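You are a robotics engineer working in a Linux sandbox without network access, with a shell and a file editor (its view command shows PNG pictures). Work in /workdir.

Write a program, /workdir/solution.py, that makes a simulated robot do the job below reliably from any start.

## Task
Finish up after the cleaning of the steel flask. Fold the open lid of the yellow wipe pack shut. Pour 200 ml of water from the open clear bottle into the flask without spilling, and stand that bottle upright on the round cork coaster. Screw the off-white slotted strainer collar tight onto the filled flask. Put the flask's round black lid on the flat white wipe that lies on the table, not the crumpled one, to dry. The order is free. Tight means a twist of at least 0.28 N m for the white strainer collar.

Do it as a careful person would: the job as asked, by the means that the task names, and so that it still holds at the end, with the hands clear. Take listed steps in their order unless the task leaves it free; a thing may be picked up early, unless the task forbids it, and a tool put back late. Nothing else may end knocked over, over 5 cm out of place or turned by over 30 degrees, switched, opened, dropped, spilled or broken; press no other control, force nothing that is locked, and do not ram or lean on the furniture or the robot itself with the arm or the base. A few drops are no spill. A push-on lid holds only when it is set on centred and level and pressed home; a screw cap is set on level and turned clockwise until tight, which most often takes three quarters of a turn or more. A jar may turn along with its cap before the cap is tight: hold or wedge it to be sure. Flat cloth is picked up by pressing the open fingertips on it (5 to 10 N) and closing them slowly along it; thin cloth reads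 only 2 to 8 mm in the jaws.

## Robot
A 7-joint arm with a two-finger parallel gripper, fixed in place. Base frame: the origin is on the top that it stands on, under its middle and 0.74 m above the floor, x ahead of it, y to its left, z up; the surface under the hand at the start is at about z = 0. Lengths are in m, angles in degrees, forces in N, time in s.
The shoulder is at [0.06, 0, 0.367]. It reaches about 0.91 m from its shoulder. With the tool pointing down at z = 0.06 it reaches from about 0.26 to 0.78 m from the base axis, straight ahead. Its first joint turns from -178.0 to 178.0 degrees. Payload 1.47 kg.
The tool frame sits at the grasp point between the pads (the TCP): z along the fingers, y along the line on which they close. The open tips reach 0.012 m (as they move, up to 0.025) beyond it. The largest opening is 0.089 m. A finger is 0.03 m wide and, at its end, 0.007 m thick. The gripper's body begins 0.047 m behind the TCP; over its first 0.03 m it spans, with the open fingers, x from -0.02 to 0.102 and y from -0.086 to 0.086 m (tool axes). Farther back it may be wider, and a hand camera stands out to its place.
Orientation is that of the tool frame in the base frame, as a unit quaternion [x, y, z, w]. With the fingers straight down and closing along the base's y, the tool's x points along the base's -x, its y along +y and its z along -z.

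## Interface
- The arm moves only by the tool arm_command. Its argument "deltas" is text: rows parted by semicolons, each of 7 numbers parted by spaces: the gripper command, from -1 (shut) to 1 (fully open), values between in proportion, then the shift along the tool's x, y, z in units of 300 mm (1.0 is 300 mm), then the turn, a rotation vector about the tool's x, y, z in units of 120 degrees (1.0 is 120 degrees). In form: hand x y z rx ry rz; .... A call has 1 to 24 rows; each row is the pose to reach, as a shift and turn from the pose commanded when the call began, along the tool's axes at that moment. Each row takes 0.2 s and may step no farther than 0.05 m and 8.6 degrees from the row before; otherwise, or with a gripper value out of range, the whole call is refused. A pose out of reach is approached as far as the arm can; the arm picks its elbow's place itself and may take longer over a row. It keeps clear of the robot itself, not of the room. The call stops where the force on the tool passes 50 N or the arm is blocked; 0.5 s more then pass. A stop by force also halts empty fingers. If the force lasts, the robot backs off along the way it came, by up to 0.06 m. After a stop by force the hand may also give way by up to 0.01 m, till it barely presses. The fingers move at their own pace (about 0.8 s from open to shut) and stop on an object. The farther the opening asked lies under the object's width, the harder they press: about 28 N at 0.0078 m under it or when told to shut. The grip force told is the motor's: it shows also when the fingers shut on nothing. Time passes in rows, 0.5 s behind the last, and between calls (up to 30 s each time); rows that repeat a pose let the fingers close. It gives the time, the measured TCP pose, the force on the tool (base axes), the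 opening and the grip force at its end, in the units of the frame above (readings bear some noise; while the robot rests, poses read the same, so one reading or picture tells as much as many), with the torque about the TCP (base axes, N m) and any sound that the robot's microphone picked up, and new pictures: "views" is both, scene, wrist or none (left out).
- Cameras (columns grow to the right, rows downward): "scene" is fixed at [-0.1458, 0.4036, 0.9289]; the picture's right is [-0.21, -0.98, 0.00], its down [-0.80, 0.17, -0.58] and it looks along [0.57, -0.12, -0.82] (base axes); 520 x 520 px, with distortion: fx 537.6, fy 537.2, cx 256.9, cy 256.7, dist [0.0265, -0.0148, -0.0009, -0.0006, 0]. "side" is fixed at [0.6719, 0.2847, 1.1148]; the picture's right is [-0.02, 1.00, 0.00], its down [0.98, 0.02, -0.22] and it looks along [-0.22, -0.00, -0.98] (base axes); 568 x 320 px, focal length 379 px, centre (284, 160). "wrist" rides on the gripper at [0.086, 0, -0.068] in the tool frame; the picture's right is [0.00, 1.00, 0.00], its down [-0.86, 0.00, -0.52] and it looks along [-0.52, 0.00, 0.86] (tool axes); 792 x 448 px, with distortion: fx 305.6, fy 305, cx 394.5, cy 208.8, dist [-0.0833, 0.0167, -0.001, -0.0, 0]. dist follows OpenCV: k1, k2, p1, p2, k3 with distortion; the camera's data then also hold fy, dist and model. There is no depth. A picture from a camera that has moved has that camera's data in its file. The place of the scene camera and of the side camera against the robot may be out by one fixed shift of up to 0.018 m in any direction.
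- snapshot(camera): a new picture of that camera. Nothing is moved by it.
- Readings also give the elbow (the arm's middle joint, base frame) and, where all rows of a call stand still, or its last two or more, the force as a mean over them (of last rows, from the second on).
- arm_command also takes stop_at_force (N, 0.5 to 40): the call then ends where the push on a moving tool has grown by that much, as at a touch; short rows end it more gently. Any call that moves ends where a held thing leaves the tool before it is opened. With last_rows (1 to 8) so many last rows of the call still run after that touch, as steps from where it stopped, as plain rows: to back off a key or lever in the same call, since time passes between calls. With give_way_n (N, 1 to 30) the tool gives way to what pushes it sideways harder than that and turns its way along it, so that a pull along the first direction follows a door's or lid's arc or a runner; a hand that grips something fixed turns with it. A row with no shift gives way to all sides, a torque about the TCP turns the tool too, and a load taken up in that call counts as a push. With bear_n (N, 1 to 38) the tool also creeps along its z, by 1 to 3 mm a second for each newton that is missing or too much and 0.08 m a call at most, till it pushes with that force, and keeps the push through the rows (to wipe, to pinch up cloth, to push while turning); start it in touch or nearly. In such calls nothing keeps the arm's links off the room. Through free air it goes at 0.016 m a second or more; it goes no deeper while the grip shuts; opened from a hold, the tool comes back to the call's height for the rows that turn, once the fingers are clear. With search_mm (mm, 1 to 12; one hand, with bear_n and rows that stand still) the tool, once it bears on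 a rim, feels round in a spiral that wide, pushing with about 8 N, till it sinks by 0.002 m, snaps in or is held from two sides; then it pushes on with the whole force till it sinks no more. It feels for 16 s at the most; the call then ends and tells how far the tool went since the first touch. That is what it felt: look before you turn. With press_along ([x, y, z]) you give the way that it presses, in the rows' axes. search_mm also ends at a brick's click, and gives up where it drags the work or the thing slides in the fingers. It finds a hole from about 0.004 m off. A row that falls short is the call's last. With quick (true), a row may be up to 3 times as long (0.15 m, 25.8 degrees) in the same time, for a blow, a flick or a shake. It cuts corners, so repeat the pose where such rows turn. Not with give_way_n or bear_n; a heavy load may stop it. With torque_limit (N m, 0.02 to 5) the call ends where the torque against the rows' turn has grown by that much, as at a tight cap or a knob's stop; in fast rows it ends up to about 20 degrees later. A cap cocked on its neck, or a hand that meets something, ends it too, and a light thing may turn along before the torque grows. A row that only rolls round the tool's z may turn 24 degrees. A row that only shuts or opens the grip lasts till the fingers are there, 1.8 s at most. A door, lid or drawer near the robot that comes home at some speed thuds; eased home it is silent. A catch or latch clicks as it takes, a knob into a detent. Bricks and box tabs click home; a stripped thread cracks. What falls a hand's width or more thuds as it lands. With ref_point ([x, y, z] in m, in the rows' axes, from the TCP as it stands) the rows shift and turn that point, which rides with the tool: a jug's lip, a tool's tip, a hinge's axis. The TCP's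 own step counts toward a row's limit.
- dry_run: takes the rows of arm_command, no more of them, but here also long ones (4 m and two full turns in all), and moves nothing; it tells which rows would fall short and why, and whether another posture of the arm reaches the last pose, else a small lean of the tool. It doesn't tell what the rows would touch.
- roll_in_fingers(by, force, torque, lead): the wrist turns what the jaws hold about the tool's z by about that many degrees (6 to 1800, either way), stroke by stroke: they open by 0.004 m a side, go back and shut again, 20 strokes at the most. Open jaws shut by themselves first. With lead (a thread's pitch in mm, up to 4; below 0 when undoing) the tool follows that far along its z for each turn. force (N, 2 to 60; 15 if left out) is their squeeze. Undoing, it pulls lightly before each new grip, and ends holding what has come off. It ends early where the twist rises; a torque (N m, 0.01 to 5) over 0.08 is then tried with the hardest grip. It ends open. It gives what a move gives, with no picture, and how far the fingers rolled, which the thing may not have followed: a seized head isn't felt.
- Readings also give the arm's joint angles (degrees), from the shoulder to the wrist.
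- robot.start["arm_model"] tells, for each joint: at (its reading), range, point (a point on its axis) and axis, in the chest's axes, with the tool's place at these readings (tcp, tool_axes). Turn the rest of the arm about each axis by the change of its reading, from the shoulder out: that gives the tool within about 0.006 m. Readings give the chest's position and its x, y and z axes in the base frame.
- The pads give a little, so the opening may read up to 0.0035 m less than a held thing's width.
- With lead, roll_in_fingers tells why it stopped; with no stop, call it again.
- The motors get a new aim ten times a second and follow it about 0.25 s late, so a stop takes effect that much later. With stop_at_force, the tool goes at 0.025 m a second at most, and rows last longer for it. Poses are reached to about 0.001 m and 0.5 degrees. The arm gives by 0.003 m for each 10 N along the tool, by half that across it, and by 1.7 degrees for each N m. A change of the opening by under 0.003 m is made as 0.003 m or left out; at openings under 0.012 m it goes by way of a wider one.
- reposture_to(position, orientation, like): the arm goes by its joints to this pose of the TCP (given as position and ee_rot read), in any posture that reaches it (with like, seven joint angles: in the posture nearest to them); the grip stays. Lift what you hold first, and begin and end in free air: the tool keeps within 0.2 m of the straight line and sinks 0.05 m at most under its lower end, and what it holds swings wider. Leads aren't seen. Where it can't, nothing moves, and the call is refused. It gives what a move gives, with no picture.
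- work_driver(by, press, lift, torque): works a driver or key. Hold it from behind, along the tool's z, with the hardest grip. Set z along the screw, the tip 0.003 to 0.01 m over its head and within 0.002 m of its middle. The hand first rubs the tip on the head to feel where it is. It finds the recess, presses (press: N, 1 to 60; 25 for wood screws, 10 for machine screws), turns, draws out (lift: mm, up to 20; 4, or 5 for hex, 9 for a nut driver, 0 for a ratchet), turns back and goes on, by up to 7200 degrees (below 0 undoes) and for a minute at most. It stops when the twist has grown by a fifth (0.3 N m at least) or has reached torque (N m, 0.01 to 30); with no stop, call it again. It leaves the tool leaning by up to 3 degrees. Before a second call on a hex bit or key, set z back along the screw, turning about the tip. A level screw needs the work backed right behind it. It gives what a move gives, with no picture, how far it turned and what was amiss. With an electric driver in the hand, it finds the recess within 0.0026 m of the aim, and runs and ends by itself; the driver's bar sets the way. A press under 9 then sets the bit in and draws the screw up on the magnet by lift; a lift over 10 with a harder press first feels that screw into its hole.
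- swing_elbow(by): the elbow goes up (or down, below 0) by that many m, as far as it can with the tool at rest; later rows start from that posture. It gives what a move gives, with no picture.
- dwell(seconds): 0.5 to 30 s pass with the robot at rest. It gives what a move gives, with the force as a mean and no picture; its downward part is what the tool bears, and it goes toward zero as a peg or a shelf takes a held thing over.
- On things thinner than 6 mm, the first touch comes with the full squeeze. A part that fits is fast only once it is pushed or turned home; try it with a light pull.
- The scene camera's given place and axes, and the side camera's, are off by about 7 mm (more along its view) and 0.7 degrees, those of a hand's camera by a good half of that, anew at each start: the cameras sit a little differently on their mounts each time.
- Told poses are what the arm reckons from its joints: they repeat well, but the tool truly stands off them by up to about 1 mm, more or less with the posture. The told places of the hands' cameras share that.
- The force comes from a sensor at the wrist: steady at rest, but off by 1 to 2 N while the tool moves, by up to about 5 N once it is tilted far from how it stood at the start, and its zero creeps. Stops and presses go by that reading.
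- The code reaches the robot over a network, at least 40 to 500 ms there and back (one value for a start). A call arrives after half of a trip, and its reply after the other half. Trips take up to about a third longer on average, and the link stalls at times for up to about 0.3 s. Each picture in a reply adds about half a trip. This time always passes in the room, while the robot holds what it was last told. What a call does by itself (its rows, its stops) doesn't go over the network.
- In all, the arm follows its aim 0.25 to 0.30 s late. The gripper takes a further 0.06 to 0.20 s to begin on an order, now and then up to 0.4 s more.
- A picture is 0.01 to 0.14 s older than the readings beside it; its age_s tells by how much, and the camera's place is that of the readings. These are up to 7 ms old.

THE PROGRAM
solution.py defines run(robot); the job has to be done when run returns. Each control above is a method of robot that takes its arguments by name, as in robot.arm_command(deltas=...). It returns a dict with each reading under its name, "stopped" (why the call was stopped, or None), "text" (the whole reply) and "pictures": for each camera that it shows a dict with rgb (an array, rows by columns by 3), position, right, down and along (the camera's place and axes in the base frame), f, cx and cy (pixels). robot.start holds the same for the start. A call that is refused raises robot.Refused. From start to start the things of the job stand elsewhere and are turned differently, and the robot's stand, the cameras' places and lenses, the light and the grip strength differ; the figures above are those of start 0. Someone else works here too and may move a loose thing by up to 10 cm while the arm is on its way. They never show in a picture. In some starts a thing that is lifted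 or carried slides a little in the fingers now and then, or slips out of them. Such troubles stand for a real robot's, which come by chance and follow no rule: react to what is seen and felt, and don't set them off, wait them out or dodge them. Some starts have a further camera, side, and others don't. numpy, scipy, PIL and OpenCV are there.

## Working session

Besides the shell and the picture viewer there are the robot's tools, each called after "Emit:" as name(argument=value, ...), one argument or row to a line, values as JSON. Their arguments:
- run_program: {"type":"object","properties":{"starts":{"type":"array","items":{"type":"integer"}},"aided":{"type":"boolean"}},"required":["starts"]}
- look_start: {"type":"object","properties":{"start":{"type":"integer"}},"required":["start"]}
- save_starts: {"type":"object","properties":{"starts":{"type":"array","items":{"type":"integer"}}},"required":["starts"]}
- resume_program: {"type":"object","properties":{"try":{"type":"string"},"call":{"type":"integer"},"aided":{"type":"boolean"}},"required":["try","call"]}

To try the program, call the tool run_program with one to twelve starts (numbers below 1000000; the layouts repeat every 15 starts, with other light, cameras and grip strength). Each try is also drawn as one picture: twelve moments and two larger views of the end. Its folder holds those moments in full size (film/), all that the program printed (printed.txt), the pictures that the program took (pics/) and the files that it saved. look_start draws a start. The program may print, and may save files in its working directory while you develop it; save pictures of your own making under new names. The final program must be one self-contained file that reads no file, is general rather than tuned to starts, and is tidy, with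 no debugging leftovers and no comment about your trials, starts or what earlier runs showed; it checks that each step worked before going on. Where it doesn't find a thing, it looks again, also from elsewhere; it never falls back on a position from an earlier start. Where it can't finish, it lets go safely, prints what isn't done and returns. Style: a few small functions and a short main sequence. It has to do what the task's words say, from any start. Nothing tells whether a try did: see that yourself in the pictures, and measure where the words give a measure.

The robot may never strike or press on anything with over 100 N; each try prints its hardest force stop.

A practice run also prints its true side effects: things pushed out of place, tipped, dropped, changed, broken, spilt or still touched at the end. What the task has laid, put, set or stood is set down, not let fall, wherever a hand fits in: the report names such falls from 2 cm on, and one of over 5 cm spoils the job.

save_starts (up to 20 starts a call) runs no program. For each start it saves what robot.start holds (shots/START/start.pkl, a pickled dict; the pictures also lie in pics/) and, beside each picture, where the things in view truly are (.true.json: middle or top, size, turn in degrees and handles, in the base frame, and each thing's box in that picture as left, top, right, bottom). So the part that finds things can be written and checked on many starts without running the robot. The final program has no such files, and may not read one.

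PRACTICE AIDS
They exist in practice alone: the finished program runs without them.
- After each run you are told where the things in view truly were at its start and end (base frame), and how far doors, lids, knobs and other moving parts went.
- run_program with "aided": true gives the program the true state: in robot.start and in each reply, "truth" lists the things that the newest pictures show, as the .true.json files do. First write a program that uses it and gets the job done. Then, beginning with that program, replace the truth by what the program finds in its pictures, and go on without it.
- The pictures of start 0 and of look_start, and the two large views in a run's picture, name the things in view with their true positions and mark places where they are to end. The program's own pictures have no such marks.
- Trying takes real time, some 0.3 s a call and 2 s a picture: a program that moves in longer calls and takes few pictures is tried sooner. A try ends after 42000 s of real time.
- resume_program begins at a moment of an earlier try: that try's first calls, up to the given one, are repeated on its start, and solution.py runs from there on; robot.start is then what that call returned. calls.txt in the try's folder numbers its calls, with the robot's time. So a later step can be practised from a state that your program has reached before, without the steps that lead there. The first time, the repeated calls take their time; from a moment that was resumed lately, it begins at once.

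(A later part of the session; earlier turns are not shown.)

Emit:
run_program(
  starts=[132,133,134,135,136,137,138,139,140,141,142,143],
)

```text
start 132: the program ran to its end; ended at 1179 s after 702 calls; force stops 0; side effects: none; picture: runs/036_start132/film.png
truly, at the start (base frame, m): wipe pack lid middle [0.571, 0.49, 0.075], turned to 115.0 degrees (shut 0.0, open 150.0); water bottle middle [0.62, 0.131, 0.09], turned 135.0 degrees; steel flask middle [0.499, 0.175, 0.107], turned 142.0 degrees; coaster middle [0.211, 0.368, 0.003], turned -28.0 degrees; black flask lid middle [0.686, 0.304, 0.013], turned 135.0 degrees; folded wipe middle [0.769, 0.155, 0.001], its own corners [[0.769, 0.065, 0.0], [0.677, 0.202, 0.0], [0.734, 0.228, 0.0], [0.77, 0.072, 0.001]], 63% lying open; blue bottle cap middle [0.428, 0.123, 0.159], turned 135.0 degrees; frosted bottle middle [0.428, 0.123, 0.082], turned 135.0 degrees
truly, at the end (base frame, m): wipe pack lid middle [0.608, 0.474, 0.05], turned to -0.0 degrees (shut 0.0, open 150.0); water bottle middle [0.212, 0.367, 0.096], turned -163.0 degrees; steel flask middle [0.498, 0.175, 0.107], turned 137.0 degrees; coaster middle [0.211, 0.368, 0.003], turned -28.0 degrees; black flask lid middle [0.763, 0.156, 0.013], turned 136.0 degrees; folded wipe middle [0.769, 0.156, 0.0], its own corners [[0.768, 0.065, 0.0], [0.678, 0.204, 0.0], [0.735, 0.229, 0.0], [0.769, 0.073, 0.001]], 63% lying open; white strainer collar middle [0.498, 0.175, 0.214], turned -109.0 degrees; blue bottle cap middle [0.428, 0.123, 0.159], turned 135.0 degrees; frosted bottle middle [0.428, 0.123, 0.082], turned 135.0 degrees; white bottle cap middle [0.41, -0.014, 0.009], turned 135.0 degrees; new toothpick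 middle [0.294, -0.036, 0.002], turned 155.0 degrees; new toothpick middle [0.291, -0.041, 0.002], turned 156.0 degrees; new toothpick middle [0.291, -0.046, 0.002], turned 155.0 degrees; new toothpick middle [0.287, -0.051, 0.002], turned 154.0 degrees; toothpick tray middle [0.286, -0.053, 0.005], turned 155.0 degrees; new toothpick middle [0.284, -0.055, 0.002], turned 156.0 degrees
truly, parts that move: wipe pack lid turns from 0 (shut) to 150 (open) degrees: 115 at the start, -0 to 115 on the way, -0 at the end; flat remote number six key slides from 0 (shut) to 1 (open) mm: -0 at the start, -0 to -0 on the way, -0 at the end; flat remote number nine key slides from 0 (shut) to 1 (open) mm: -0 at the start, -0 to -0 on the way, -0 at the end; flat remote brighter key slides from 0 (shut) to 1 (open) mm: -0 at the start, -0 to -0 on the way, -0 at the end; flat remote power key slides from 0 (shut) to 1 (open) mm: -0 at the start, -0 to -0 on the way, -0 at the end; flat remote number three key slides from 0 (shut) to 1 (open) mm: -0 at the start, -0 to -0 on the way, -0 at the end
Trouble (put the black lid on the flat wipe): the lid is not where it was
The flask got 196 ml and its collar 0.36 N m.

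start 133: the program ran to its end; ended at 1189 s after 724 calls; force stops 0; side effects: none; picture: runs/036_start133/film.png
truly, at the start (base frame, m): wipe pack lid middle [0.535, 0.454, 0.075], turned to 115.0 degrees (shut 0.0, open 150.0); water bottle middle [0.468, 0.143, 0.09], turned 111.0 degrees; steel flask middle [0.557, 0.204, 0.107], turned -129.0 degrees; coaster middle [0.033, 0.301, 0.003], turned -112.0 degrees; black flask lid middle [0.644, 0.274, 0.013], turned 140.0 degrees; folded wipe middle [0.734, 0.12, 0.001], its own corners [[0.734, 0.029, 0.0], [0.642, 0.166, 0.0], [0.698, 0.192, 0.0], [0.735, 0.036, 0.001]], 63% lying open; blue bottle cap middle [0.392, 0.087, 0.159], turned 135.0 degrees; frosted bottle middle [0.392, 0.087, 0.082], turned 135.0 degrees
truly, at the end (base frame, m): wipe pack lid middle [0.573, 0.438, 0.05], turned to -0.0 degrees (shut 0.0, open 150.0); water bottle middle [0.036, 0.3, 0.096], turned -156.0 degrees; steel flask middle [0.554, 0.202, 0.107], turned -132.0 degrees; coaster middle [0.033, 0.301, 0.003], turned -112.0 degrees; black flask lid middle [0.727, 0.117, 0.013], turned -1.0 degrees; folded wipe middle [0.735, 0.119, 0.0], its own corners [[0.734, 0.029, 0.0], [0.643, 0.166, 0.0], [0.7, 0.192, 0.0], [0.735, 0.036, 0.001]], 63% lying open; white strainer collar middle [0.554, 0.202, 0.214], turned -73.0 degrees; blue bottle cap middle [0.392, 0.087, 0.159], turned 135.0 degrees; frosted bottle middle [0.392, 0.087, 0.082], turned 135.0 degrees; steel cup middle [0.327, 0.359, 0.026], turned 135.0 degrees
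truly, parts that move: wipe pack lid turns from 0 (shut) to 150 (open) degrees: 115 at the start, -0 to 115 on the way, -0 at the end; flat remote number nine key slides from 0 (shut) to 1 (open) mm: -0 at the start, -0 to -0 on the way, -0 at the end; flat remote brighter key slides from 0 (shut) to 1 (open) mm: -0 at the start, -0 to -0 on the way, -0 at the end; flat remote power key slides from 0 (shut) to 1 (open) mm: -0 at the start, -0 to -0 on the way, -0 at the end; flat remote number three key slides from 0 (shut) to 1 (open) mm: -0 at the start, -0 to -0 on the way, -0 at the end; flat remote number six key slides from 0 (shut) to 1 (open) mm: -0 at the start, -0 to -0 on the way, -0 at the end; flat remote channel down key slides from 0 (shut) to 1 (open) mm: -0 at the start, -0 to -0 on the way, -0 at the end
The flask got 208 ml and its collar 0.35 N m.

start 134: the program ran to its end; ended at 1242 s after 658 calls; force stops 0; side effects: none; picture: runs/036_start134/film.png
truly, at the start (base frame, m): wipe pack lid middle [0.606, 0.454, 0.075], turned to 115.0 degrees (shut 0.0, open 150.0); water bottle middle [0.686, 0.075, 0.09], turned -45.0 degrees; steel flask middle [0.597, 0.165, 0.107], turned 104.0 degrees; coaster middle [0.159, 0.368, 0.003], turned 16.0 degrees; black flask lid middle [0.721, 0.246, 0.013], turned 44.0 degrees; folded wipe middle [0.805, 0.12, 0.001], its own corners [[0.804, 0.029, 0.0], [0.713, 0.166, 0.0], [0.769, 0.192, 0.0], [0.805, 0.036, 0.001]], 63% lying open; blue bottle cap middle [0.463, 0.087, 0.159], turned 135.0 degrees
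truly, at the end (base frame, m): wipe pack lid middle [0.643, 0.438, 0.05], turned to -0.0 degrees (shut 0.0, open 150.0); water bottle middle [0.16, 0.369, 0.096], turned -2.0 degrees; steel flask middle [0.593, 0.161, 0.107], turned 96.0 degrees; coaster middle [0.159, 0.368, 0.003], turned 16.0 degrees; black flask lid middle [0.799, 0.119, 0.013], turned 120.0 degrees; folded wipe middle [0.803, 0.12, 0.0], its own corners [[0.805, 0.029, 0.0], [0.711, 0.165, 0.0], [0.767, 0.192, 0.0], [0.805, 0.036, 0.001]], 63% lying open; blue bottle cap middle [0.463, 0.087, 0.159], turned 135.0 degrees; white strainer collar middle [0.593, 0.161, 0.214], turned -109.0 degrees; frosted bottle middle [0.463, 0.087, 0.082], turned 135.0 degrees; white bottle cap middle [0.445, -0.05, 0.009], turned 135.0 degrees; new toothpick middle [0.33, -0.072, 0.002], turned 155.0 degrees; new toothpick middle [0.327, -0.076, 0.002], turned 156.0 degrees; new toothpick middle [0.326, -0.082, 0.002], turned 155.0 degrees; new toothpick middle [0.323, -0.086, 0.002], turned 154.0 degrees; toothpick tray middle [0.322, -0.088, 0.005], turned 155.0 degrees; new toothpick middle [0.32, -0.09, 0.002], turned 156.0 degrees
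truly, parts that move: wipe pack lid turns from 0 (shut) to 150 (open) degrees: 115 at the start, -0 to 115 on the way, -0 at the end; flat remote power key slides from 0 (shut) to 1 (open) mm: -0 at the start, -0 to -0 on the way, -0 at the end; flat remote number six key slides from 0 (shut) to 1 (open) mm: -0 at the start, -0 to -0 on the way, -0 at the end; flat remote number nine key slides from 0 (shut) to 1 (open) mm: -0 at the start, -0 to -0 on the way, -0 at the end; flat remote number three key slides from 0 (shut) to 1 (open) mm: -0 at the start, -0 to -0 on the way, -0 at the end; flat remote brighter key slides from 0 (shut) to 1 (open) mm: -0 at the start, -0 to -0 on the way, -0 at the end
The flask got 212 ml and its collar 0.37 N m.

start 135: the program ran to its end; ended at 1046 s after 658 calls; force stops 0; side effects: none; picture: runs/036_start135/film.png
truly, at the start (base frame, m): wipe pack lid middle [0.571, 0.49, 0.075], turned to 115.0 degrees (shut 0.0, open 150.0); water bottle middle [0.62, 0.131, 0.09], turned 135.0 degrees; steel flask middle [0.519, 0.188, 0.107], turned -4.0 degrees; coaster middle [0.198, 0.331, 0.003], turned 127.0 degrees; black flask lid middle [0.686, 0.304, 0.013], turned 135.0 degrees; folded wipe middle [0.769, 0.155, 0.001], its own corners [[0.769, 0.065, 0.0], [0.677, 0.202, 0.0], [0.734, 0.228, 0.0], [0.77, 0.072, 0.001]], 63% lying open; blue bottle cap middle [0.428, 0.123, 0.159], turned 135.0 degrees; frosted bottle middle [0.428, 0.123, 0.082], turned 135.0 degrees; white strainer collar middle [0.467, 0.269, 0.019], turned 135.0 degrees; steel cup middle [0.363, 0.394, 0.026], turned 135.0 degrees
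truly, at the end (base frame, m): wipe pack lid middle [0.608, 0.474, 0.05], turned to -0.0 degrees (shut 0.0, open 150.0); water bottle middle [0.201, 0.331, 0.096], turned -134.0 degrees; steel flask middle [0.518, 0.186, 0.107], turned -7.0 degrees; coaster middle [0.198, 0.331, 0.003], turned 127.0 degrees; black flask lid middle [0.764, 0.152, 0.013], turned 106.0 degrees; folded wipe middle [0.77, 0.154, 0.0], its own corners [[0.768, 0.063, 0.0], [0.678, 0.202, 0.0], [0.735, 0.227, 0.0], [0.769, 0.071, 0.001]], 63% lying open; blue bottle cap middle [0.428, 0.123, 0.159], turned 135.0 degrees; white strainer collar middle [0.518, 0.186, 0.214], turned -25.0 degrees; frosted bottle middle [0.428, 0.123, 0.082], turned 135.0 degrees; white bottle cap middle [0.41, -0.014, 0.009], turned 135.0 degrees; new toothpick middle [0.294, -0.036, 0.002], turned 155.0 degrees; new toothpick middle [0.291, -0.041, 0.002], turned 156.0 degrees; new toothpick middle [0.291, -0.046, 0.002], turned 155.0 degrees; new toothpick middle [0.287, -0.051, 0.002], turned 154.0 degrees; toothpick tray middle [0.286, -0.053, 0.005], turned 155.0 degrees; new toothpick middle [0.284, -0.055, 0.002], turned 156.0 degrees
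truly, parts that move: wipe pack lid turns from 0 (shut) to 150 (open) degrees: 115 at the start, -0 to 115 on the way, -0 at the end; flat remote power key slides from 0 (shut) to 1 (open) mm: -0 at the start, -0 to -0 on the way, -0 at the end; flat remote number three key slides from 0 (shut) to 1 (open) mm: -0 at the start, -0 to -0 on the way, -0 at the end; flat remote number six key slides from 0 (shut) to 1 (open) mm: -0 at the start, -0 to -0 on the way, -0 at the end; flat remote number nine key slides from 0 (shut) to 1 (open) mm: -0 at the start, -0 to -0 on the way, -0 at the end; flat remote brighter key slides from 0 (shut) to 1 (open) mm: -0 at the start, -0 to -0 on the way, -0 at the end; flat remote channel up key slides from 0 (shut) to 1 (open) mm: -0 at the start, -0 to -0 on the way, -0 at the end; flat remote channel down key slides from 0 (shut) to 1 (open) mm: -0 at the start, -0 to -0 on the way, -0 at the end
The flask got 204 ml and its collar 0.37 N m.

start 136: the program ran to its end; ended at 1427 s after 774 calls; force stops 0; side effects: none; picture: runs/036_start136/film.png
truly, at the start (base frame, m): wipe pack lid middle [0.693, 0.1, 0.345], turned to 115.0 degrees (shut 0.0, open 150.0); water bottle middle [0.353, 0.308, 0.36], turned 17.0 degrees; steel flask middle [0.504, 0.287, 0.377], turned 118.0 degrees; coaster middle [0.656, 0.474, 0.273], turned 71.0 degrees; black flask lid middle [0.465, 0.18, 0.283], turned -158.0 degrees; folded wipe middle [0.316, 0.196, 0.271], its own corners [[0.252, 0.261, 0.27], [0.414, 0.228, 0.27], [0.392, 0.17, 0.27], [0.256, 0.255, 0.271]], 63% lying open
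truly, at the end (base frame, m): wipe pack lid middle [0.655, 0.085, 0.32], turned to -0.0 degrees (shut 0.0, open 150.0); water bottle middle [0.655, 0.472, 0.366], turned 141.0 degrees; steel flask middle [0.505, 0.286, 0.377], turned 112.0 degrees; coaster middle [0.656, 0.474, 0.273], turned 71.0 degrees; black flask lid middle [0.315, 0.2, 0.283], turned -93.0 degrees; folded wipe middle [0.315, 0.197, 0.27], its own corners [[0.25, 0.26, 0.27], [0.412, 0.231, 0.27], [0.392, 0.173, 0.27], [0.254, 0.254, 0.271]], 63% lying open; white strainer collar middle [0.505, 0.286, 0.484], turned 122.0 degrees; used toothpick middle [0.398, 0.097, 0.271], turned -24.0 degrees; crumpled wipe middle [0.452, 0.041, 0.278], its own corners [[0.386, 0.018, 0.275], [0.471, -0.01, 0.28], [0.53, 0.063, 0.279], [0.369, 0.056, 0.273]], 51% lying open; blue bottle cap middle [0.534, 0.461, 0.429], turned 0.0 degrees; fresh wipe middle [0.652, 0.084, 0.294], its own corners [[0.599, 0.138, 0.293], [0.651, 0.008, 0.293], [0.686, 0.022, 0.294], [0.634, 0.152, 0.294]], 43% lying open; wet wipe pack middle [0.656, 0.085, 0.296], turned -68.0 degrees
truly, parts that move: wipe pack lid turns from 0 (shut) to 150 (open) degrees: 115 at the start, -0 to 115 on the way, -0 at the end; flat remote power key slides from 0 (shut) to 1 (open) mm: -0 at the start, -0 to -0 on the way, -0 at the end; flat remote number three key slides from 0 (shut) to 1 (open) mm: -0 at the start, -0 to -0 on the way, -0 at the end; flat remote number six key slides from 0 (shut) to 1 (open) mm: -0 at the start, -0 to -0 on the way, -0 at the end; flat remote number nine key slides from 0 (shut) to 1 (open) mm: -0 at the start, -0 to -0 on the way, -0 at the end; flat remote brighter key slides from 0 (shut) to 1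 (open) mm: -0 at the start, -0 to -0 on the way, -0 at the end; flat remote channel up key slides from 0 (shut) to 1 (open) mm: -0 at the start, -0 to -0 on the way, -0 at the end; flat remote channel down key slides from 0 (shut) to 1 (open) mm: -0 at the start, -0 to -0 on the way, -0 at the end
The flask got 196 ml and its collar 0.36 N m.

start 137: the program ran to its end; ended at 1064 s after 699 calls; force stops 0; side effects: none; picture: runs/036_start137/film.png
truly, at the start (base frame, m): wipe pack lid middle [0.561, -0.419, 0.345], turned to 115.0 degrees (shut 0.0, open 150.0); water bottle middle [0.537, -0.076, 0.36], turned 134.0 degrees; steel flask middle [0.598, -0.142, 0.377], turned -136.0 degrees; coaster middle [0.94, -0.048, 0.273], turned 169.0 degrees; black flask lid middle [0.457, -0.211, 0.283], turned -110.0 degrees; folded wipe middle [0.362, -0.085, 0.271], its own corners [[0.362, 0.006, 0.27], [0.454, -0.131, 0.27], [0.398, -0.157, 0.27], [0.361, -0.001, 0.271]], 63% lying open; used toothpick middle [0.35, -0.213, 0.271], turned -69.0 degrees
truly, at the end (base frame, m): wipe pack lid middle [0.523, -0.403, 0.32], turned to -0.0 degrees (shut 0.0, open 150.0); water bottle middle [0.941, -0.049, 0.366], turned 176.0 degrees; steel flask middle [0.598, -0.142, 0.377], turned -143.0 degrees; coaster middle [0.94, -0.048, 0.273], turned 169.0 degrees; black flask lid middle [0.371, -0.087, 0.283], turned -65.0 degrees; folded wipe middle [0.368, -0.077, 0.27], its own corners [[0.379, 0.013, 0.27], [0.453, -0.134, 0.27], [0.394, -0.153, 0.27], [0.377, 0.006, 0.271]], 63% lying open; white strainer collar middle [0.598, -0.142, 0.484], turned 42.0 degrees; blue bottle cap middle [0.704, -0.052, 0.429], turned -45.0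 degrees; used toothpick middle [0.35, -0.213, 0.271], turned -69.0 degrees; crumpled wipe middle [0.349, -0.291, 0.278], its own corners [[0.286, -0.261, 0.275], [0.326, -0.34, 0.28], [0.419, -0.331, 0.279], [0.301, -0.222, 0.273]], 51% lying open
truly, parts that move: wipe pack lid turns from 0 (shut) to 150 (open) degrees: 115 at the start, -0 to 115 on the way, -0 at the end; flat remote power key slides from 0 (shut) to 1 (open) mm: -0 at the start, -0 to -0 on the way, -0 at the end; flat remote number three key slides from 0 (shut) to 1 (open) mm: -0 at the start, -0 to -0 on the way, -0 at the end; flat remote number six key slides from 0 (shut) to 1 (open) mm: -0 at the start, -0 to -0 on the way, -0 at the end; flat remote number nine key slides from 0 (shut) to 1 (open) mm: -0 at the start, -0 to -0 on the way, -0 at the end; flat remote brighter key slides from 0 (shut) to 1 (open) mm: -0 at the start, -0 to -0 on the way, -0 at the end; flat remote channel up key slides from 0 (shut) to 1 (open) mm: -0 at the start, -0 to -0 on the way, -0 at the end; flat remote number two key slides from 0 (shut) to 1 (open) mm: -0 at the start, -0 to -0 on the way, -0 at the end
Trouble (put the black lid on the flat wipe): the thing slipped out of the fingers
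The flask got 200 ml and its collar 0.36 N m.

start 138: the program ran to its end; ended at 1235 s after 775 calls; force stops 0; side effects: none; picture: runs/036_start138/film.png
truly, at the start (base frame, m): wipe pack lid middle [0.571, 0.49, 0.075], turned to 115.0 degrees (shut 0.0, open 150.0); water bottle middle [0.62, 0.131, 0.09], turned 135.0 degrees; steel flask middle [0.602, 0.243, 0.107], turned -31.0 degrees; coaster middle [0.217, 0.469, 0.003], turned -40.0 degrees; black flask lid middle [0.692, 0.319, 0.013], turned 15.0 degrees; folded wipe middle [0.769, 0.155, 0.001], its own corners [[0.769, 0.065, 0.0], [0.677, 0.202, 0.0], [0.734, 0.228, 0.0], [0.77, 0.072, 0.001]], 63% lying open; blue bottle cap middle [0.428, 0.123, 0.159], turned 135.0 degrees
truly, at the end (base frame, m): wipe pack lid middle [0.608, 0.473, 0.05], turned to -0.0 degrees (shut 0.0, open 150.0); water bottle middle [0.215, 0.471, 0.096], turned -150.0 degrees; steel flask middle [0.6, 0.242, 0.107], turned -33.0 degrees; coaster middle [0.217, 0.469, 0.003], turned -40.0 degrees; black flask lid middle [0.746, 0.148, 0.013], turned 133.0 degrees; folded wipe middle [0.77, 0.155, 0.0], its own corners [[0.77, 0.064, 0.0], [0.678, 0.201, 0.0], [0.734, 0.227, 0.0], [0.771, 0.072, 0.001]], 63% lying open; blue bottle cap middle [0.428, 0.123, 0.159], turned 135.0 degrees; white strainer collar middle [0.6, 0.242, 0.214], turned -43.0 degrees; frosted bottle middle [0.428, 0.123, 0.082], turned 135.0 degrees; white bottle cap middle [0.41, -0.014, 0.009], turned 135.0 degrees; new toothpick middle [0.294, -0.036, 0.002], turned 155.0 degrees; new toothpick middle [0.291, -0.041, 0.002], turned 156.0 degrees
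truly, parts that move: wipe pack lid turns from 0 (shut) to 150 (open) degrees: 115 at the start, -0 to 115 on the way, -0 at the end; flat remote power key slides from 0 (shut) to 1 (open) mm: -0 at the start, -0 to -0 on the way, -0 at the end; flat remote number three key slides from 0 (shut) to 1 (open) mm: -0 at the start, -0 to -0 on the way, -0 at the end; flat remote number six key slides from 0 (shut) to 1 (open) mm: -0 at the start, -0 to -0 on the way, -0 at the end; flat remote number nine key slides from 0 (shut) to 1 (open) mm: -0 at the start, -0 to -0 on the way, -0 at the end; flat remote brighter key slides from 0 (shut) to 1 (open) mm: -0 at the start, -0 to -0 on the way, -0 at the end; flat remote number two key slides from 0 (shut) to 1 (open) mm: -0 at the start, -0 to -0 on the way, -0 at the end
The flask got 214 ml and its collar 0.38 N m.

start 139: the program ran to its end; ended at 1074 s after 652 calls; force stops 0; side effects: none; picture: runs/036_start139/film.png
truly, at the start (base frame, m): wipe pack lid middle [0.535, 0.454, 0.075], turned to 115.0 degrees (shut 0.0, open 150.0); water bottle middle [0.526, 0.081, 0.09], turned -140.0 degrees; steel flask middle [0.505, 0.184, 0.107], turned -40.0 degrees; coaster middle [0.087, 0.414, 0.003], turned 46.0 degrees; black flask lid middle [0.591, 0.236, 0.013], turned -152.0 degrees; folded wipe middle [0.734, 0.12, 0.001], its own corners [[0.734, 0.029, 0.0], [0.642, 0.166, 0.0], [0.698, 0.192, 0.0], [0.735, 0.036, 0.001]], 63% lying open; blue bottle cap middle [0.392, 0.087, 0.159], turned 135.0 degrees
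truly, at the end (base frame, m): wipe pack lid middle [0.573, 0.439, 0.05], turned to -0.0 degrees (shut 0.0, open 150.0); water bottle middle [0.087, 0.412, 0.096], turned -59.0 degrees; steel flask middle [0.505, 0.184, 0.107], turned -44.0 degrees; coaster middle [0.087, 0.414, 0.003], turned 46.0 degrees; black flask lid middle [0.729, 0.118, 0.013], turned 112.0 degrees; folded wipe middle [0.735, 0.12, 0.0], its own corners [[0.734, 0.029, 0.0], [0.644, 0.167, 0.0], [0.701, 0.192, 0.0], [0.735, 0.036, 0.001]], 63% lying open; blue bottle cap middle [0.392, 0.087, 0.159], turned 135.0 degrees; white strainer collar middle [0.505, 0.184, 0.214], turned -22.0 degrees; frosted bottle middle [0.392, 0.087, 0.082], turned 135.0 degrees; white bottle cap middle [0.375, -0.05, 0.009], turned 135.0 degrees; new toothpick middle [0.259, -0.072, 0.002], turned 155.0 degrees; new toothpick middle [0.256, -0.076, 0.002], turned 156.0 degrees; new toothpick middle [0.255, -0.082, 0.002], turned 155.0 degrees; new toothpick middle [0.252, -0.086, 0.002], turned 154.0 degrees
truly, parts that move: wipe pack lid turns from 0 (shut) to 150 (open) degrees: 115 at the start, -0 to 115 on the way, -0 at the end; flat remote power key slides from 0 (shut) to 1 (open) mm: -0 at the start, -0 to -0 on the way, -0 at the end; flat remote number three key slides from 0 (shut) to 1 (open) mm: -0 at the start, -0 to -0 on the way, -0 at the end; flat remote number six key slides from 0 (shut) to 1 (open) mm: -0 at the start, -0 to -0 on the way, -0 at the end; flat remote number nine key slides from 0 (shut) to 1 (open) mm: -0 at the start, -0 to -0 on the way, -0 at the end; flat remote brighter key slides from 0 (shut) to 1 (open) mm: -0 at the start, -0 to -0 on the way, -0 at the end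; flat remote number two key slides from 0 (shut) to 1 (open) mm: -0 at the start, -0 to -0 on the way, -0 at the end; flat remote channel up key slides from 0 (shut) to 1 (open) mm: -0 at the start, -0 to -0 on the way, -0 at the end
The flask got 202 ml and its collar 0.36 N m.

start 140: the program ran to its end; ended at 1077 s after 691 calls; force stops 0; side effects: none; picture: runs/036_start140/film.png
truly, at the start (base frame, m): wipe pack lid middle [0.571, 0.49, 0.075], turned to 115.0 degrees (shut 0.0, open 150.0); water bottle middle [0.572, 0.136, 0.09], turned 40.0 degrees; steel flask middle [0.581, 0.252, 0.107], turned -127.0 degrees; coaster middle [0.044, 0.287, 0.003], turned 39.0 degrees; black flask lid middle [0.686, 0.304, 0.013], turned 135.0 degrees; folded wipe middle [0.769, 0.155, 0.001], its own corners [[0.769, 0.065, 0.0], [0.677, 0.202, 0.0], [0.734, 0.228, 0.0], [0.77, 0.072, 0.001]], 63% lying open
truly, at the end (base frame, m): wipe pack lid middle [0.608, 0.473, 0.05], turned to -0.0 degrees (shut 0.0, open 150.0); water bottle middle [0.044, 0.286, 0.096], turned 140.0 degrees; steel flask middle [0.577, 0.251, 0.107], turned -130.0 degrees; coaster middle [0.044, 0.287, 0.003], turned 39.0 degrees; black flask lid middle [0.762, 0.152, 0.013], turned -7.0 degrees; folded wipe middle [0.77, 0.155, 0.0], its own corners [[0.769, 0.065, 0.0], [0.678, 0.202, 0.0], [0.734, 0.228, 0.0], [0.77, 0.072, 0.001]], 63% lying open; blue bottle cap middle [0.428, 0.123, 0.159], turned 135.0 degrees; white strainer collar middle [0.577, 0.251, 0.214], turned -62.0 degrees; frosted bottle middle [0.428, 0.123, 0.082], turned 135.0 degrees; white bottle cap middle [0.41, -0.014, 0.009], turned 135.0 degrees; new toothpick middle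 [0.294, -0.036, 0.002], turned 155.0 degrees; new toothpick middle [0.291, -0.041, 0.002], turned 156.0 degrees; new toothpick middle [0.291, -0.046, 0.002], turned 155.0 degrees; new toothpick middle [0.287, -0.051, 0.002], turned 154.0 degrees; toothpick tray middle [0.286, -0.053, 0.005], turned 155.0 degrees; new toothpick middle [0.284, -0.055, 0.002], turned 156.0 degrees
truly, parts that move: wipe pack lid turns from 0 (shut) to 150 (open) degrees: 115 at the start, -0 to 115 on the way, -0 at the end; flat remote number three key slides from 0 (shut) to 1 (open) mm: -0 at the start, -0 to -0 on the way, -0 at the end; flat remote number six key slides from 0 (shut) to 1 (open) mm: -0 at the start, -0 to -0 on the way, -0 at the end; flat remote number nine key slides from 0 (shut) to 1 (open) mm: -0 at the start, -0 to -0 on the way, -0 at the end; flat remote brighter key slides from 0 (shut) to 1 (open) mm: -0 at the start, -0 to -0 on the way, -0 at the end; flat remote power key slides from 0 (shut) to 1 (open) mm: -0 at the start, -0 to -0 on the way, -0 at the end; flat remote number two key slides from 0 (shut) to 1 (open) mm: -0 at the start, -0 to -0 on the way, -0 at the end; flat remote number five key slides from 0 (shut) to 1 (open) mm: -0 at the start, -0 to -0 on the way, -0 at the end
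The flask got 212 ml and its collar 0.37 N m.

start 141: the program ran to its end; ended at 1055 s after 641 calls; force stops 0; side effects: none; picture: runs/036_start141/film.png
truly, at the start (base frame, m): wipe pack lid middle [0.693, 0.1, 0.345], turned to 115.0 degrees (shut 0.0, open 150.0); water bottle middle [0.434, 0.431, 0.36], turned 163.0 degrees; steel flask middle [0.512, 0.288, 0.377], turned 106.0 degrees; coaster middle [0.737, 0.481, 0.273], turned 69.0 degrees; black flask lid middle [0.489, 0.182, 0.283], turned -105.0 degrees; folded wipe middle [0.316, 0.196, 0.271], its own corners [[0.252, 0.261, 0.27], [0.414, 0.228, 0.27], [0.392, 0.17, 0.27], [0.256, 0.255, 0.271]], 63% lying open; used toothpick middle [0.398, 0.097, 0.271], turned -24.0 degrees
truly, at the end (base frame, m): wipe pack lid middle [0.655, 0.085, 0.32], turned to -0.0 degrees (shut 0.0, open 150.0); water bottle middle [0.734, 0.478, 0.366], turned -151.0 degrees; steel flask middle [0.512, 0.288, 0.377], turned 102.0 degrees; coaster middle [0.737, 0.481, 0.273], turned 69.0 degrees; black flask lid middle [0.316, 0.201, 0.283], turned -47.0 degrees; folded wipe middle [0.315, 0.197, 0.27], its own corners [[0.25, 0.26, 0.27], [0.412, 0.231, 0.27], [0.392, 0.172, 0.27], [0.254, 0.254, 0.271]], 63% lying open; white strainer collar middle [0.512, 0.288, 0.484], turned 81.0 degrees; used toothpick middle [0.398, 0.097, 0.271], turned -24.0 degrees; crumpled wipe middle [0.452, 0.041, 0.278], its own corners [[0.386, 0.018, 0.275], [0.471, -0.01, 0.28], [0.53, 0.063, 0.279], [0.369, 0.056, 0.273]], 51% lying open; blue bottle cap middle [0.534, 0.461, 0.429], turned 0.0 degrees; fresh wipe middle [0.652, 0.084, 0.294], its own corners [[0.599, 0.138, 0.293],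 [0.651, 0.008, 0.293], [0.686, 0.022, 0.294], [0.634, 0.152, 0.294]], 43% lying open; wet wipe pack middle [0.656, 0.085, 0.296], turned -68.0 degrees
truly, parts that move: wipe pack lid turns from 0 (shut) to 150 (open) degrees: 115 at the start, -0 to 115 on the way, -0 at the end; flat remote power key slides from 0 (shut) to 1 (open) mm: -0 at the start, -0 to -0 on the way, -0 at the end; flat remote number three key slides from 0 (shut) to 1 (open) mm: -0 at the start, -0 to -0 on the way, -0 at the end; flat remote number six key slides from 0 (shut) to 1 (open) mm: -0 at the start, -0 to -0 on the way, -0 at the end; flat remote number nine key slides from 0 (shut) to 1 (open) mm: -0 at the start, -0 to -0 on the way, -0 at the end; flat remote brighter key slides from 0 (shut) to 1 (open) mm: -0 at the start, -0 to -0 on the way, -0 at the end; flat remote channel up key slides from 0 (shut) to 1 (open) mm: -0 at the start, -0 to -0 on the way, -0 at the end
The flask got 214 ml and its collar 0.38 N m.

start 142: the program ran to its end; ended at 1271 s after 750 calls; force stops 0; side effects: none; picture: runs/036_start142/film.png
truly, at the start (base frame, m): wipe pack lid middle [0.631, -0.348, 0.345], turned to 115.0 degrees (shut 0.0, open 150.0); water bottle middle [0.582, 0.011, 0.36], turned -45.0 degrees; steel flask middle [0.647, -0.05, 0.377], turned 35.0 degrees; coaster middle [0.903, -0.077, 0.273], turned -84.0 degrees; black flask lid middle [0.506, -0.14, 0.283], turned -131.0 degrees; folded wipe middle [0.433, -0.014, 0.271], its own corners [[0.433, 0.077, 0.27], [0.525, -0.06, 0.27], [0.468, -0.086, 0.27], [0.432, 0.07, 0.271]], 63% lying open; used toothpick middle [0.421, -0.142, 0.271], turned -69.0 degrees
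truly, at the end (base frame, m): wipe pack lid middle [0.594, -0.332, 0.32], turned to -0.0 degrees (shut 0.0, open 150.0); water bottle middle [0.901, -0.077, 0.366], turned 63.0 degrees; steel flask middle [0.645, -0.05, 0.377], turned -9.0 degrees; coaster middle [0.903, -0.077, 0.273], turned -84.0 degrees; black flask lid middle [0.435, -0.01, 0.283], turned -142.0 degrees; folded wipe middle [0.433, -0.015, 0.27], its own corners [[0.437, 0.076, 0.27], [0.523, -0.065, 0.27], [0.466, -0.089, 0.27], [0.436, 0.069, 0.271]], 63% lying open; white strainer collar middle [0.645, -0.05, 0.484], turned 18.0 degrees; used toothpick middle [0.421, -0.142, 0.271], turned -69.0 degrees; crumpled wipe middle [0.42, -0.22, 0.278], its own corners [[0.357, -0.19, 0.275], [0.396, -0.269, 0.28], [0.49, -0.26, 0.279], [0.371, -0.151, 0.273]], 51% lying open; fresh wipe middle [0.592, -0.331, 0.294], its own corners [[0.592, -0.255, 0.293], [0.537, -0.384, 0.293], [0.572, -0.399, 0.294], [0.627, -0.27, 0.294]], 43% lying open
truly, parts that move: wipe pack lid turns from 0 (shut) to 150 (open) degrees: 115 at the start, -0 to 115 on the way, -0 at the end; flat remote number nine key slides from 0 (shut) to 1 (open) mm: -0 at the start, -0 to -0 on the way, -0 at the end; flat remote brighter key slides from 0 (shut) to 1 (open) mm: -0 at the start, -0 to -0 on the way, -0 at the end; flat remote number six key slides from 0 (shut) to 1 (open) mm: -0 at the start, -0 to -0 on the way, -0 at the end; flat remote number three key slides from 0 (shut) to 1 (open) mm: -0 at the start, -0 to -0 on the way, -0 at the end; flat remote power key slides from 0 (shut) to 1 (open) mm: -0 at the start, -0 to -0 on the way, -0 at the end; flat remote channel up key slides from 0 (shut) to 1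 (open) mm: -0 at the start, -0 to -0 on the way, -0 at the end; flat remote channel down key slides from 0 (shut) to 1 (open) mm: -0 at the start, -0 to -0 on the way, -0 at the end
The flask got 205 ml and its collar 0.34 N m.

start 143: the program ran to its end; ended at 1184 s after 747 calls; force stops 0; side effects: none; picture: runs/036_start143/film.png
truly, at the start (base frame, m): wipe pack lid middle [0.693, 0.1, 0.345], turned to 115.0 degrees (shut 0.0, open 150.0); water bottle middle [0.435, 0.315, 0.36], turned -179.0 degrees; steel flask middle [0.665, 0.411, 0.377], turned 172.0 degrees; coaster middle [0.808, 0.434, 0.273], turned 77.0 degrees; black flask lid middle [0.506, 0.155, 0.283], turned 94.0 degrees; folded wipe middle [0.316, 0.196, 0.271], its own corners [[0.252, 0.261, 0.27], [0.414, 0.228, 0.27], [0.392, 0.17, 0.27], [0.256, 0.255, 0.271]], 63% lying open; battery cover middle [0.236, 0.413, 0.303], turned 15.0 degrees; flat remote channel down key middle [0.187, 0.379, 0.284], slid to -0.0 (shut 0.0, open 0.001); flat remote channel up key middle [0.199, 0.381, 0.284], slid to -0.0 (shut 0.0, open 0.001); flat remote back key middle [0.185, 0.394, 0.284], slid to -0.0 (shut 0.0, open 0.001); flat remote mute key middle [0.197, 0.395, 0.284], slid to -0.0 (shut 0.0, open 0.001); flat remote volume down key middle [0.183, 0.408, 0.284], slid to -0.0 (shut 0.0, open 0.001); flat remote control middle [0.24, 0.401, 0.277], turned 8.0 degrees; rounded remote control middle [0.282, 0.425, 0.295], turned 15.0 degrees
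truly, at the end (base frame, m): wipe pack lid middle [0.656, 0.085, 0.32], turned to -0.0 degrees (shut 0.0, open 150.0); water bottle middle [0.807, 0.433, 0.366], turned -82.0 degrees; steel flask middle [0.666, 0.41, 0.377], turned 156.0 degrees; coaster middle [0.808, 0.434, 0.273], turned 77.0 degrees; black flask lid middle [0.317, 0.2, 0.283], turned 78.0 degrees; folded wipe middle [0.317, 0.197, 0.27], its own corners [[0.254, 0.263, 0.27], [0.415, 0.227, 0.27], [0.393, 0.169, 0.27], [0.259, 0.257, 0.271]], 63% lying open; used toothpick middle [0.398, 0.097, 0.271], turned -24.0 degrees; crumpled wipe middle [0.452, 0.041, 0.278], its own corners [[0.386, 0.018, 0.275], [0.471, -0.01, 0.28], [0.53, 0.063, 0.279], [0.369, 0.056, 0.273]], 51% lying open; white strainer collar middle [0.666, 0.41, 0.484], turned -104.0 degrees; blue bottle cap middle [0.534, 0.461, 0.429], turned 0.0 degrees; fresh wipe middle [0.653, 0.084, 0.294], its own corners [[0.599, 0.138, 0.293], [0.652, 0.008, 0.293], [0.687, 0.022, 0.294], [0.634, 0.152, 0.294]], 43% lying open; wet wipe pack middle [0.656, 0.085, 0.296], turned -68.0 degrees
truly, parts that move: wipe pack lid turns from 0 (shut) to 150 (open) degrees: 115 at the start, -0 to 115 on the way, -0 at the end; flat remote channel down key slides from 0 (shut) to 1 (open) mm: -0 at the start, -0 to -0 on the way, -0 at the end; flat remote channel up key slides from 0 (shut) to 1 (open) mm: -0 at the start, -0 to -0 on the way, -0 at the end; flat remote back key slides from 0 (shut) to 1 (open) mm: -0 at the start, -0 to -0 on the way, -0 at the end; flat remote mute key slides from 0 (shut) to 1 (open) mm: -0 at the start, -0 to -0 on the way, -0 at the end; flat remote volume down key slides from 0 (shut) to 1 (open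) mm: -0 at the start, -0 to -0 on the way, -0 at the end; flat remote number six key slides from 0 (shut) to 1 (open) mm: -0 at the start, -0 to -0 on the way, -0 at the end; flat remote number nine key slides from 0 (shut) to 1 (open) mm: -0 at the start, -0 to -0 on the way, -0 at the end
The flask got 206 ml and its collar 0.35 N m.
```

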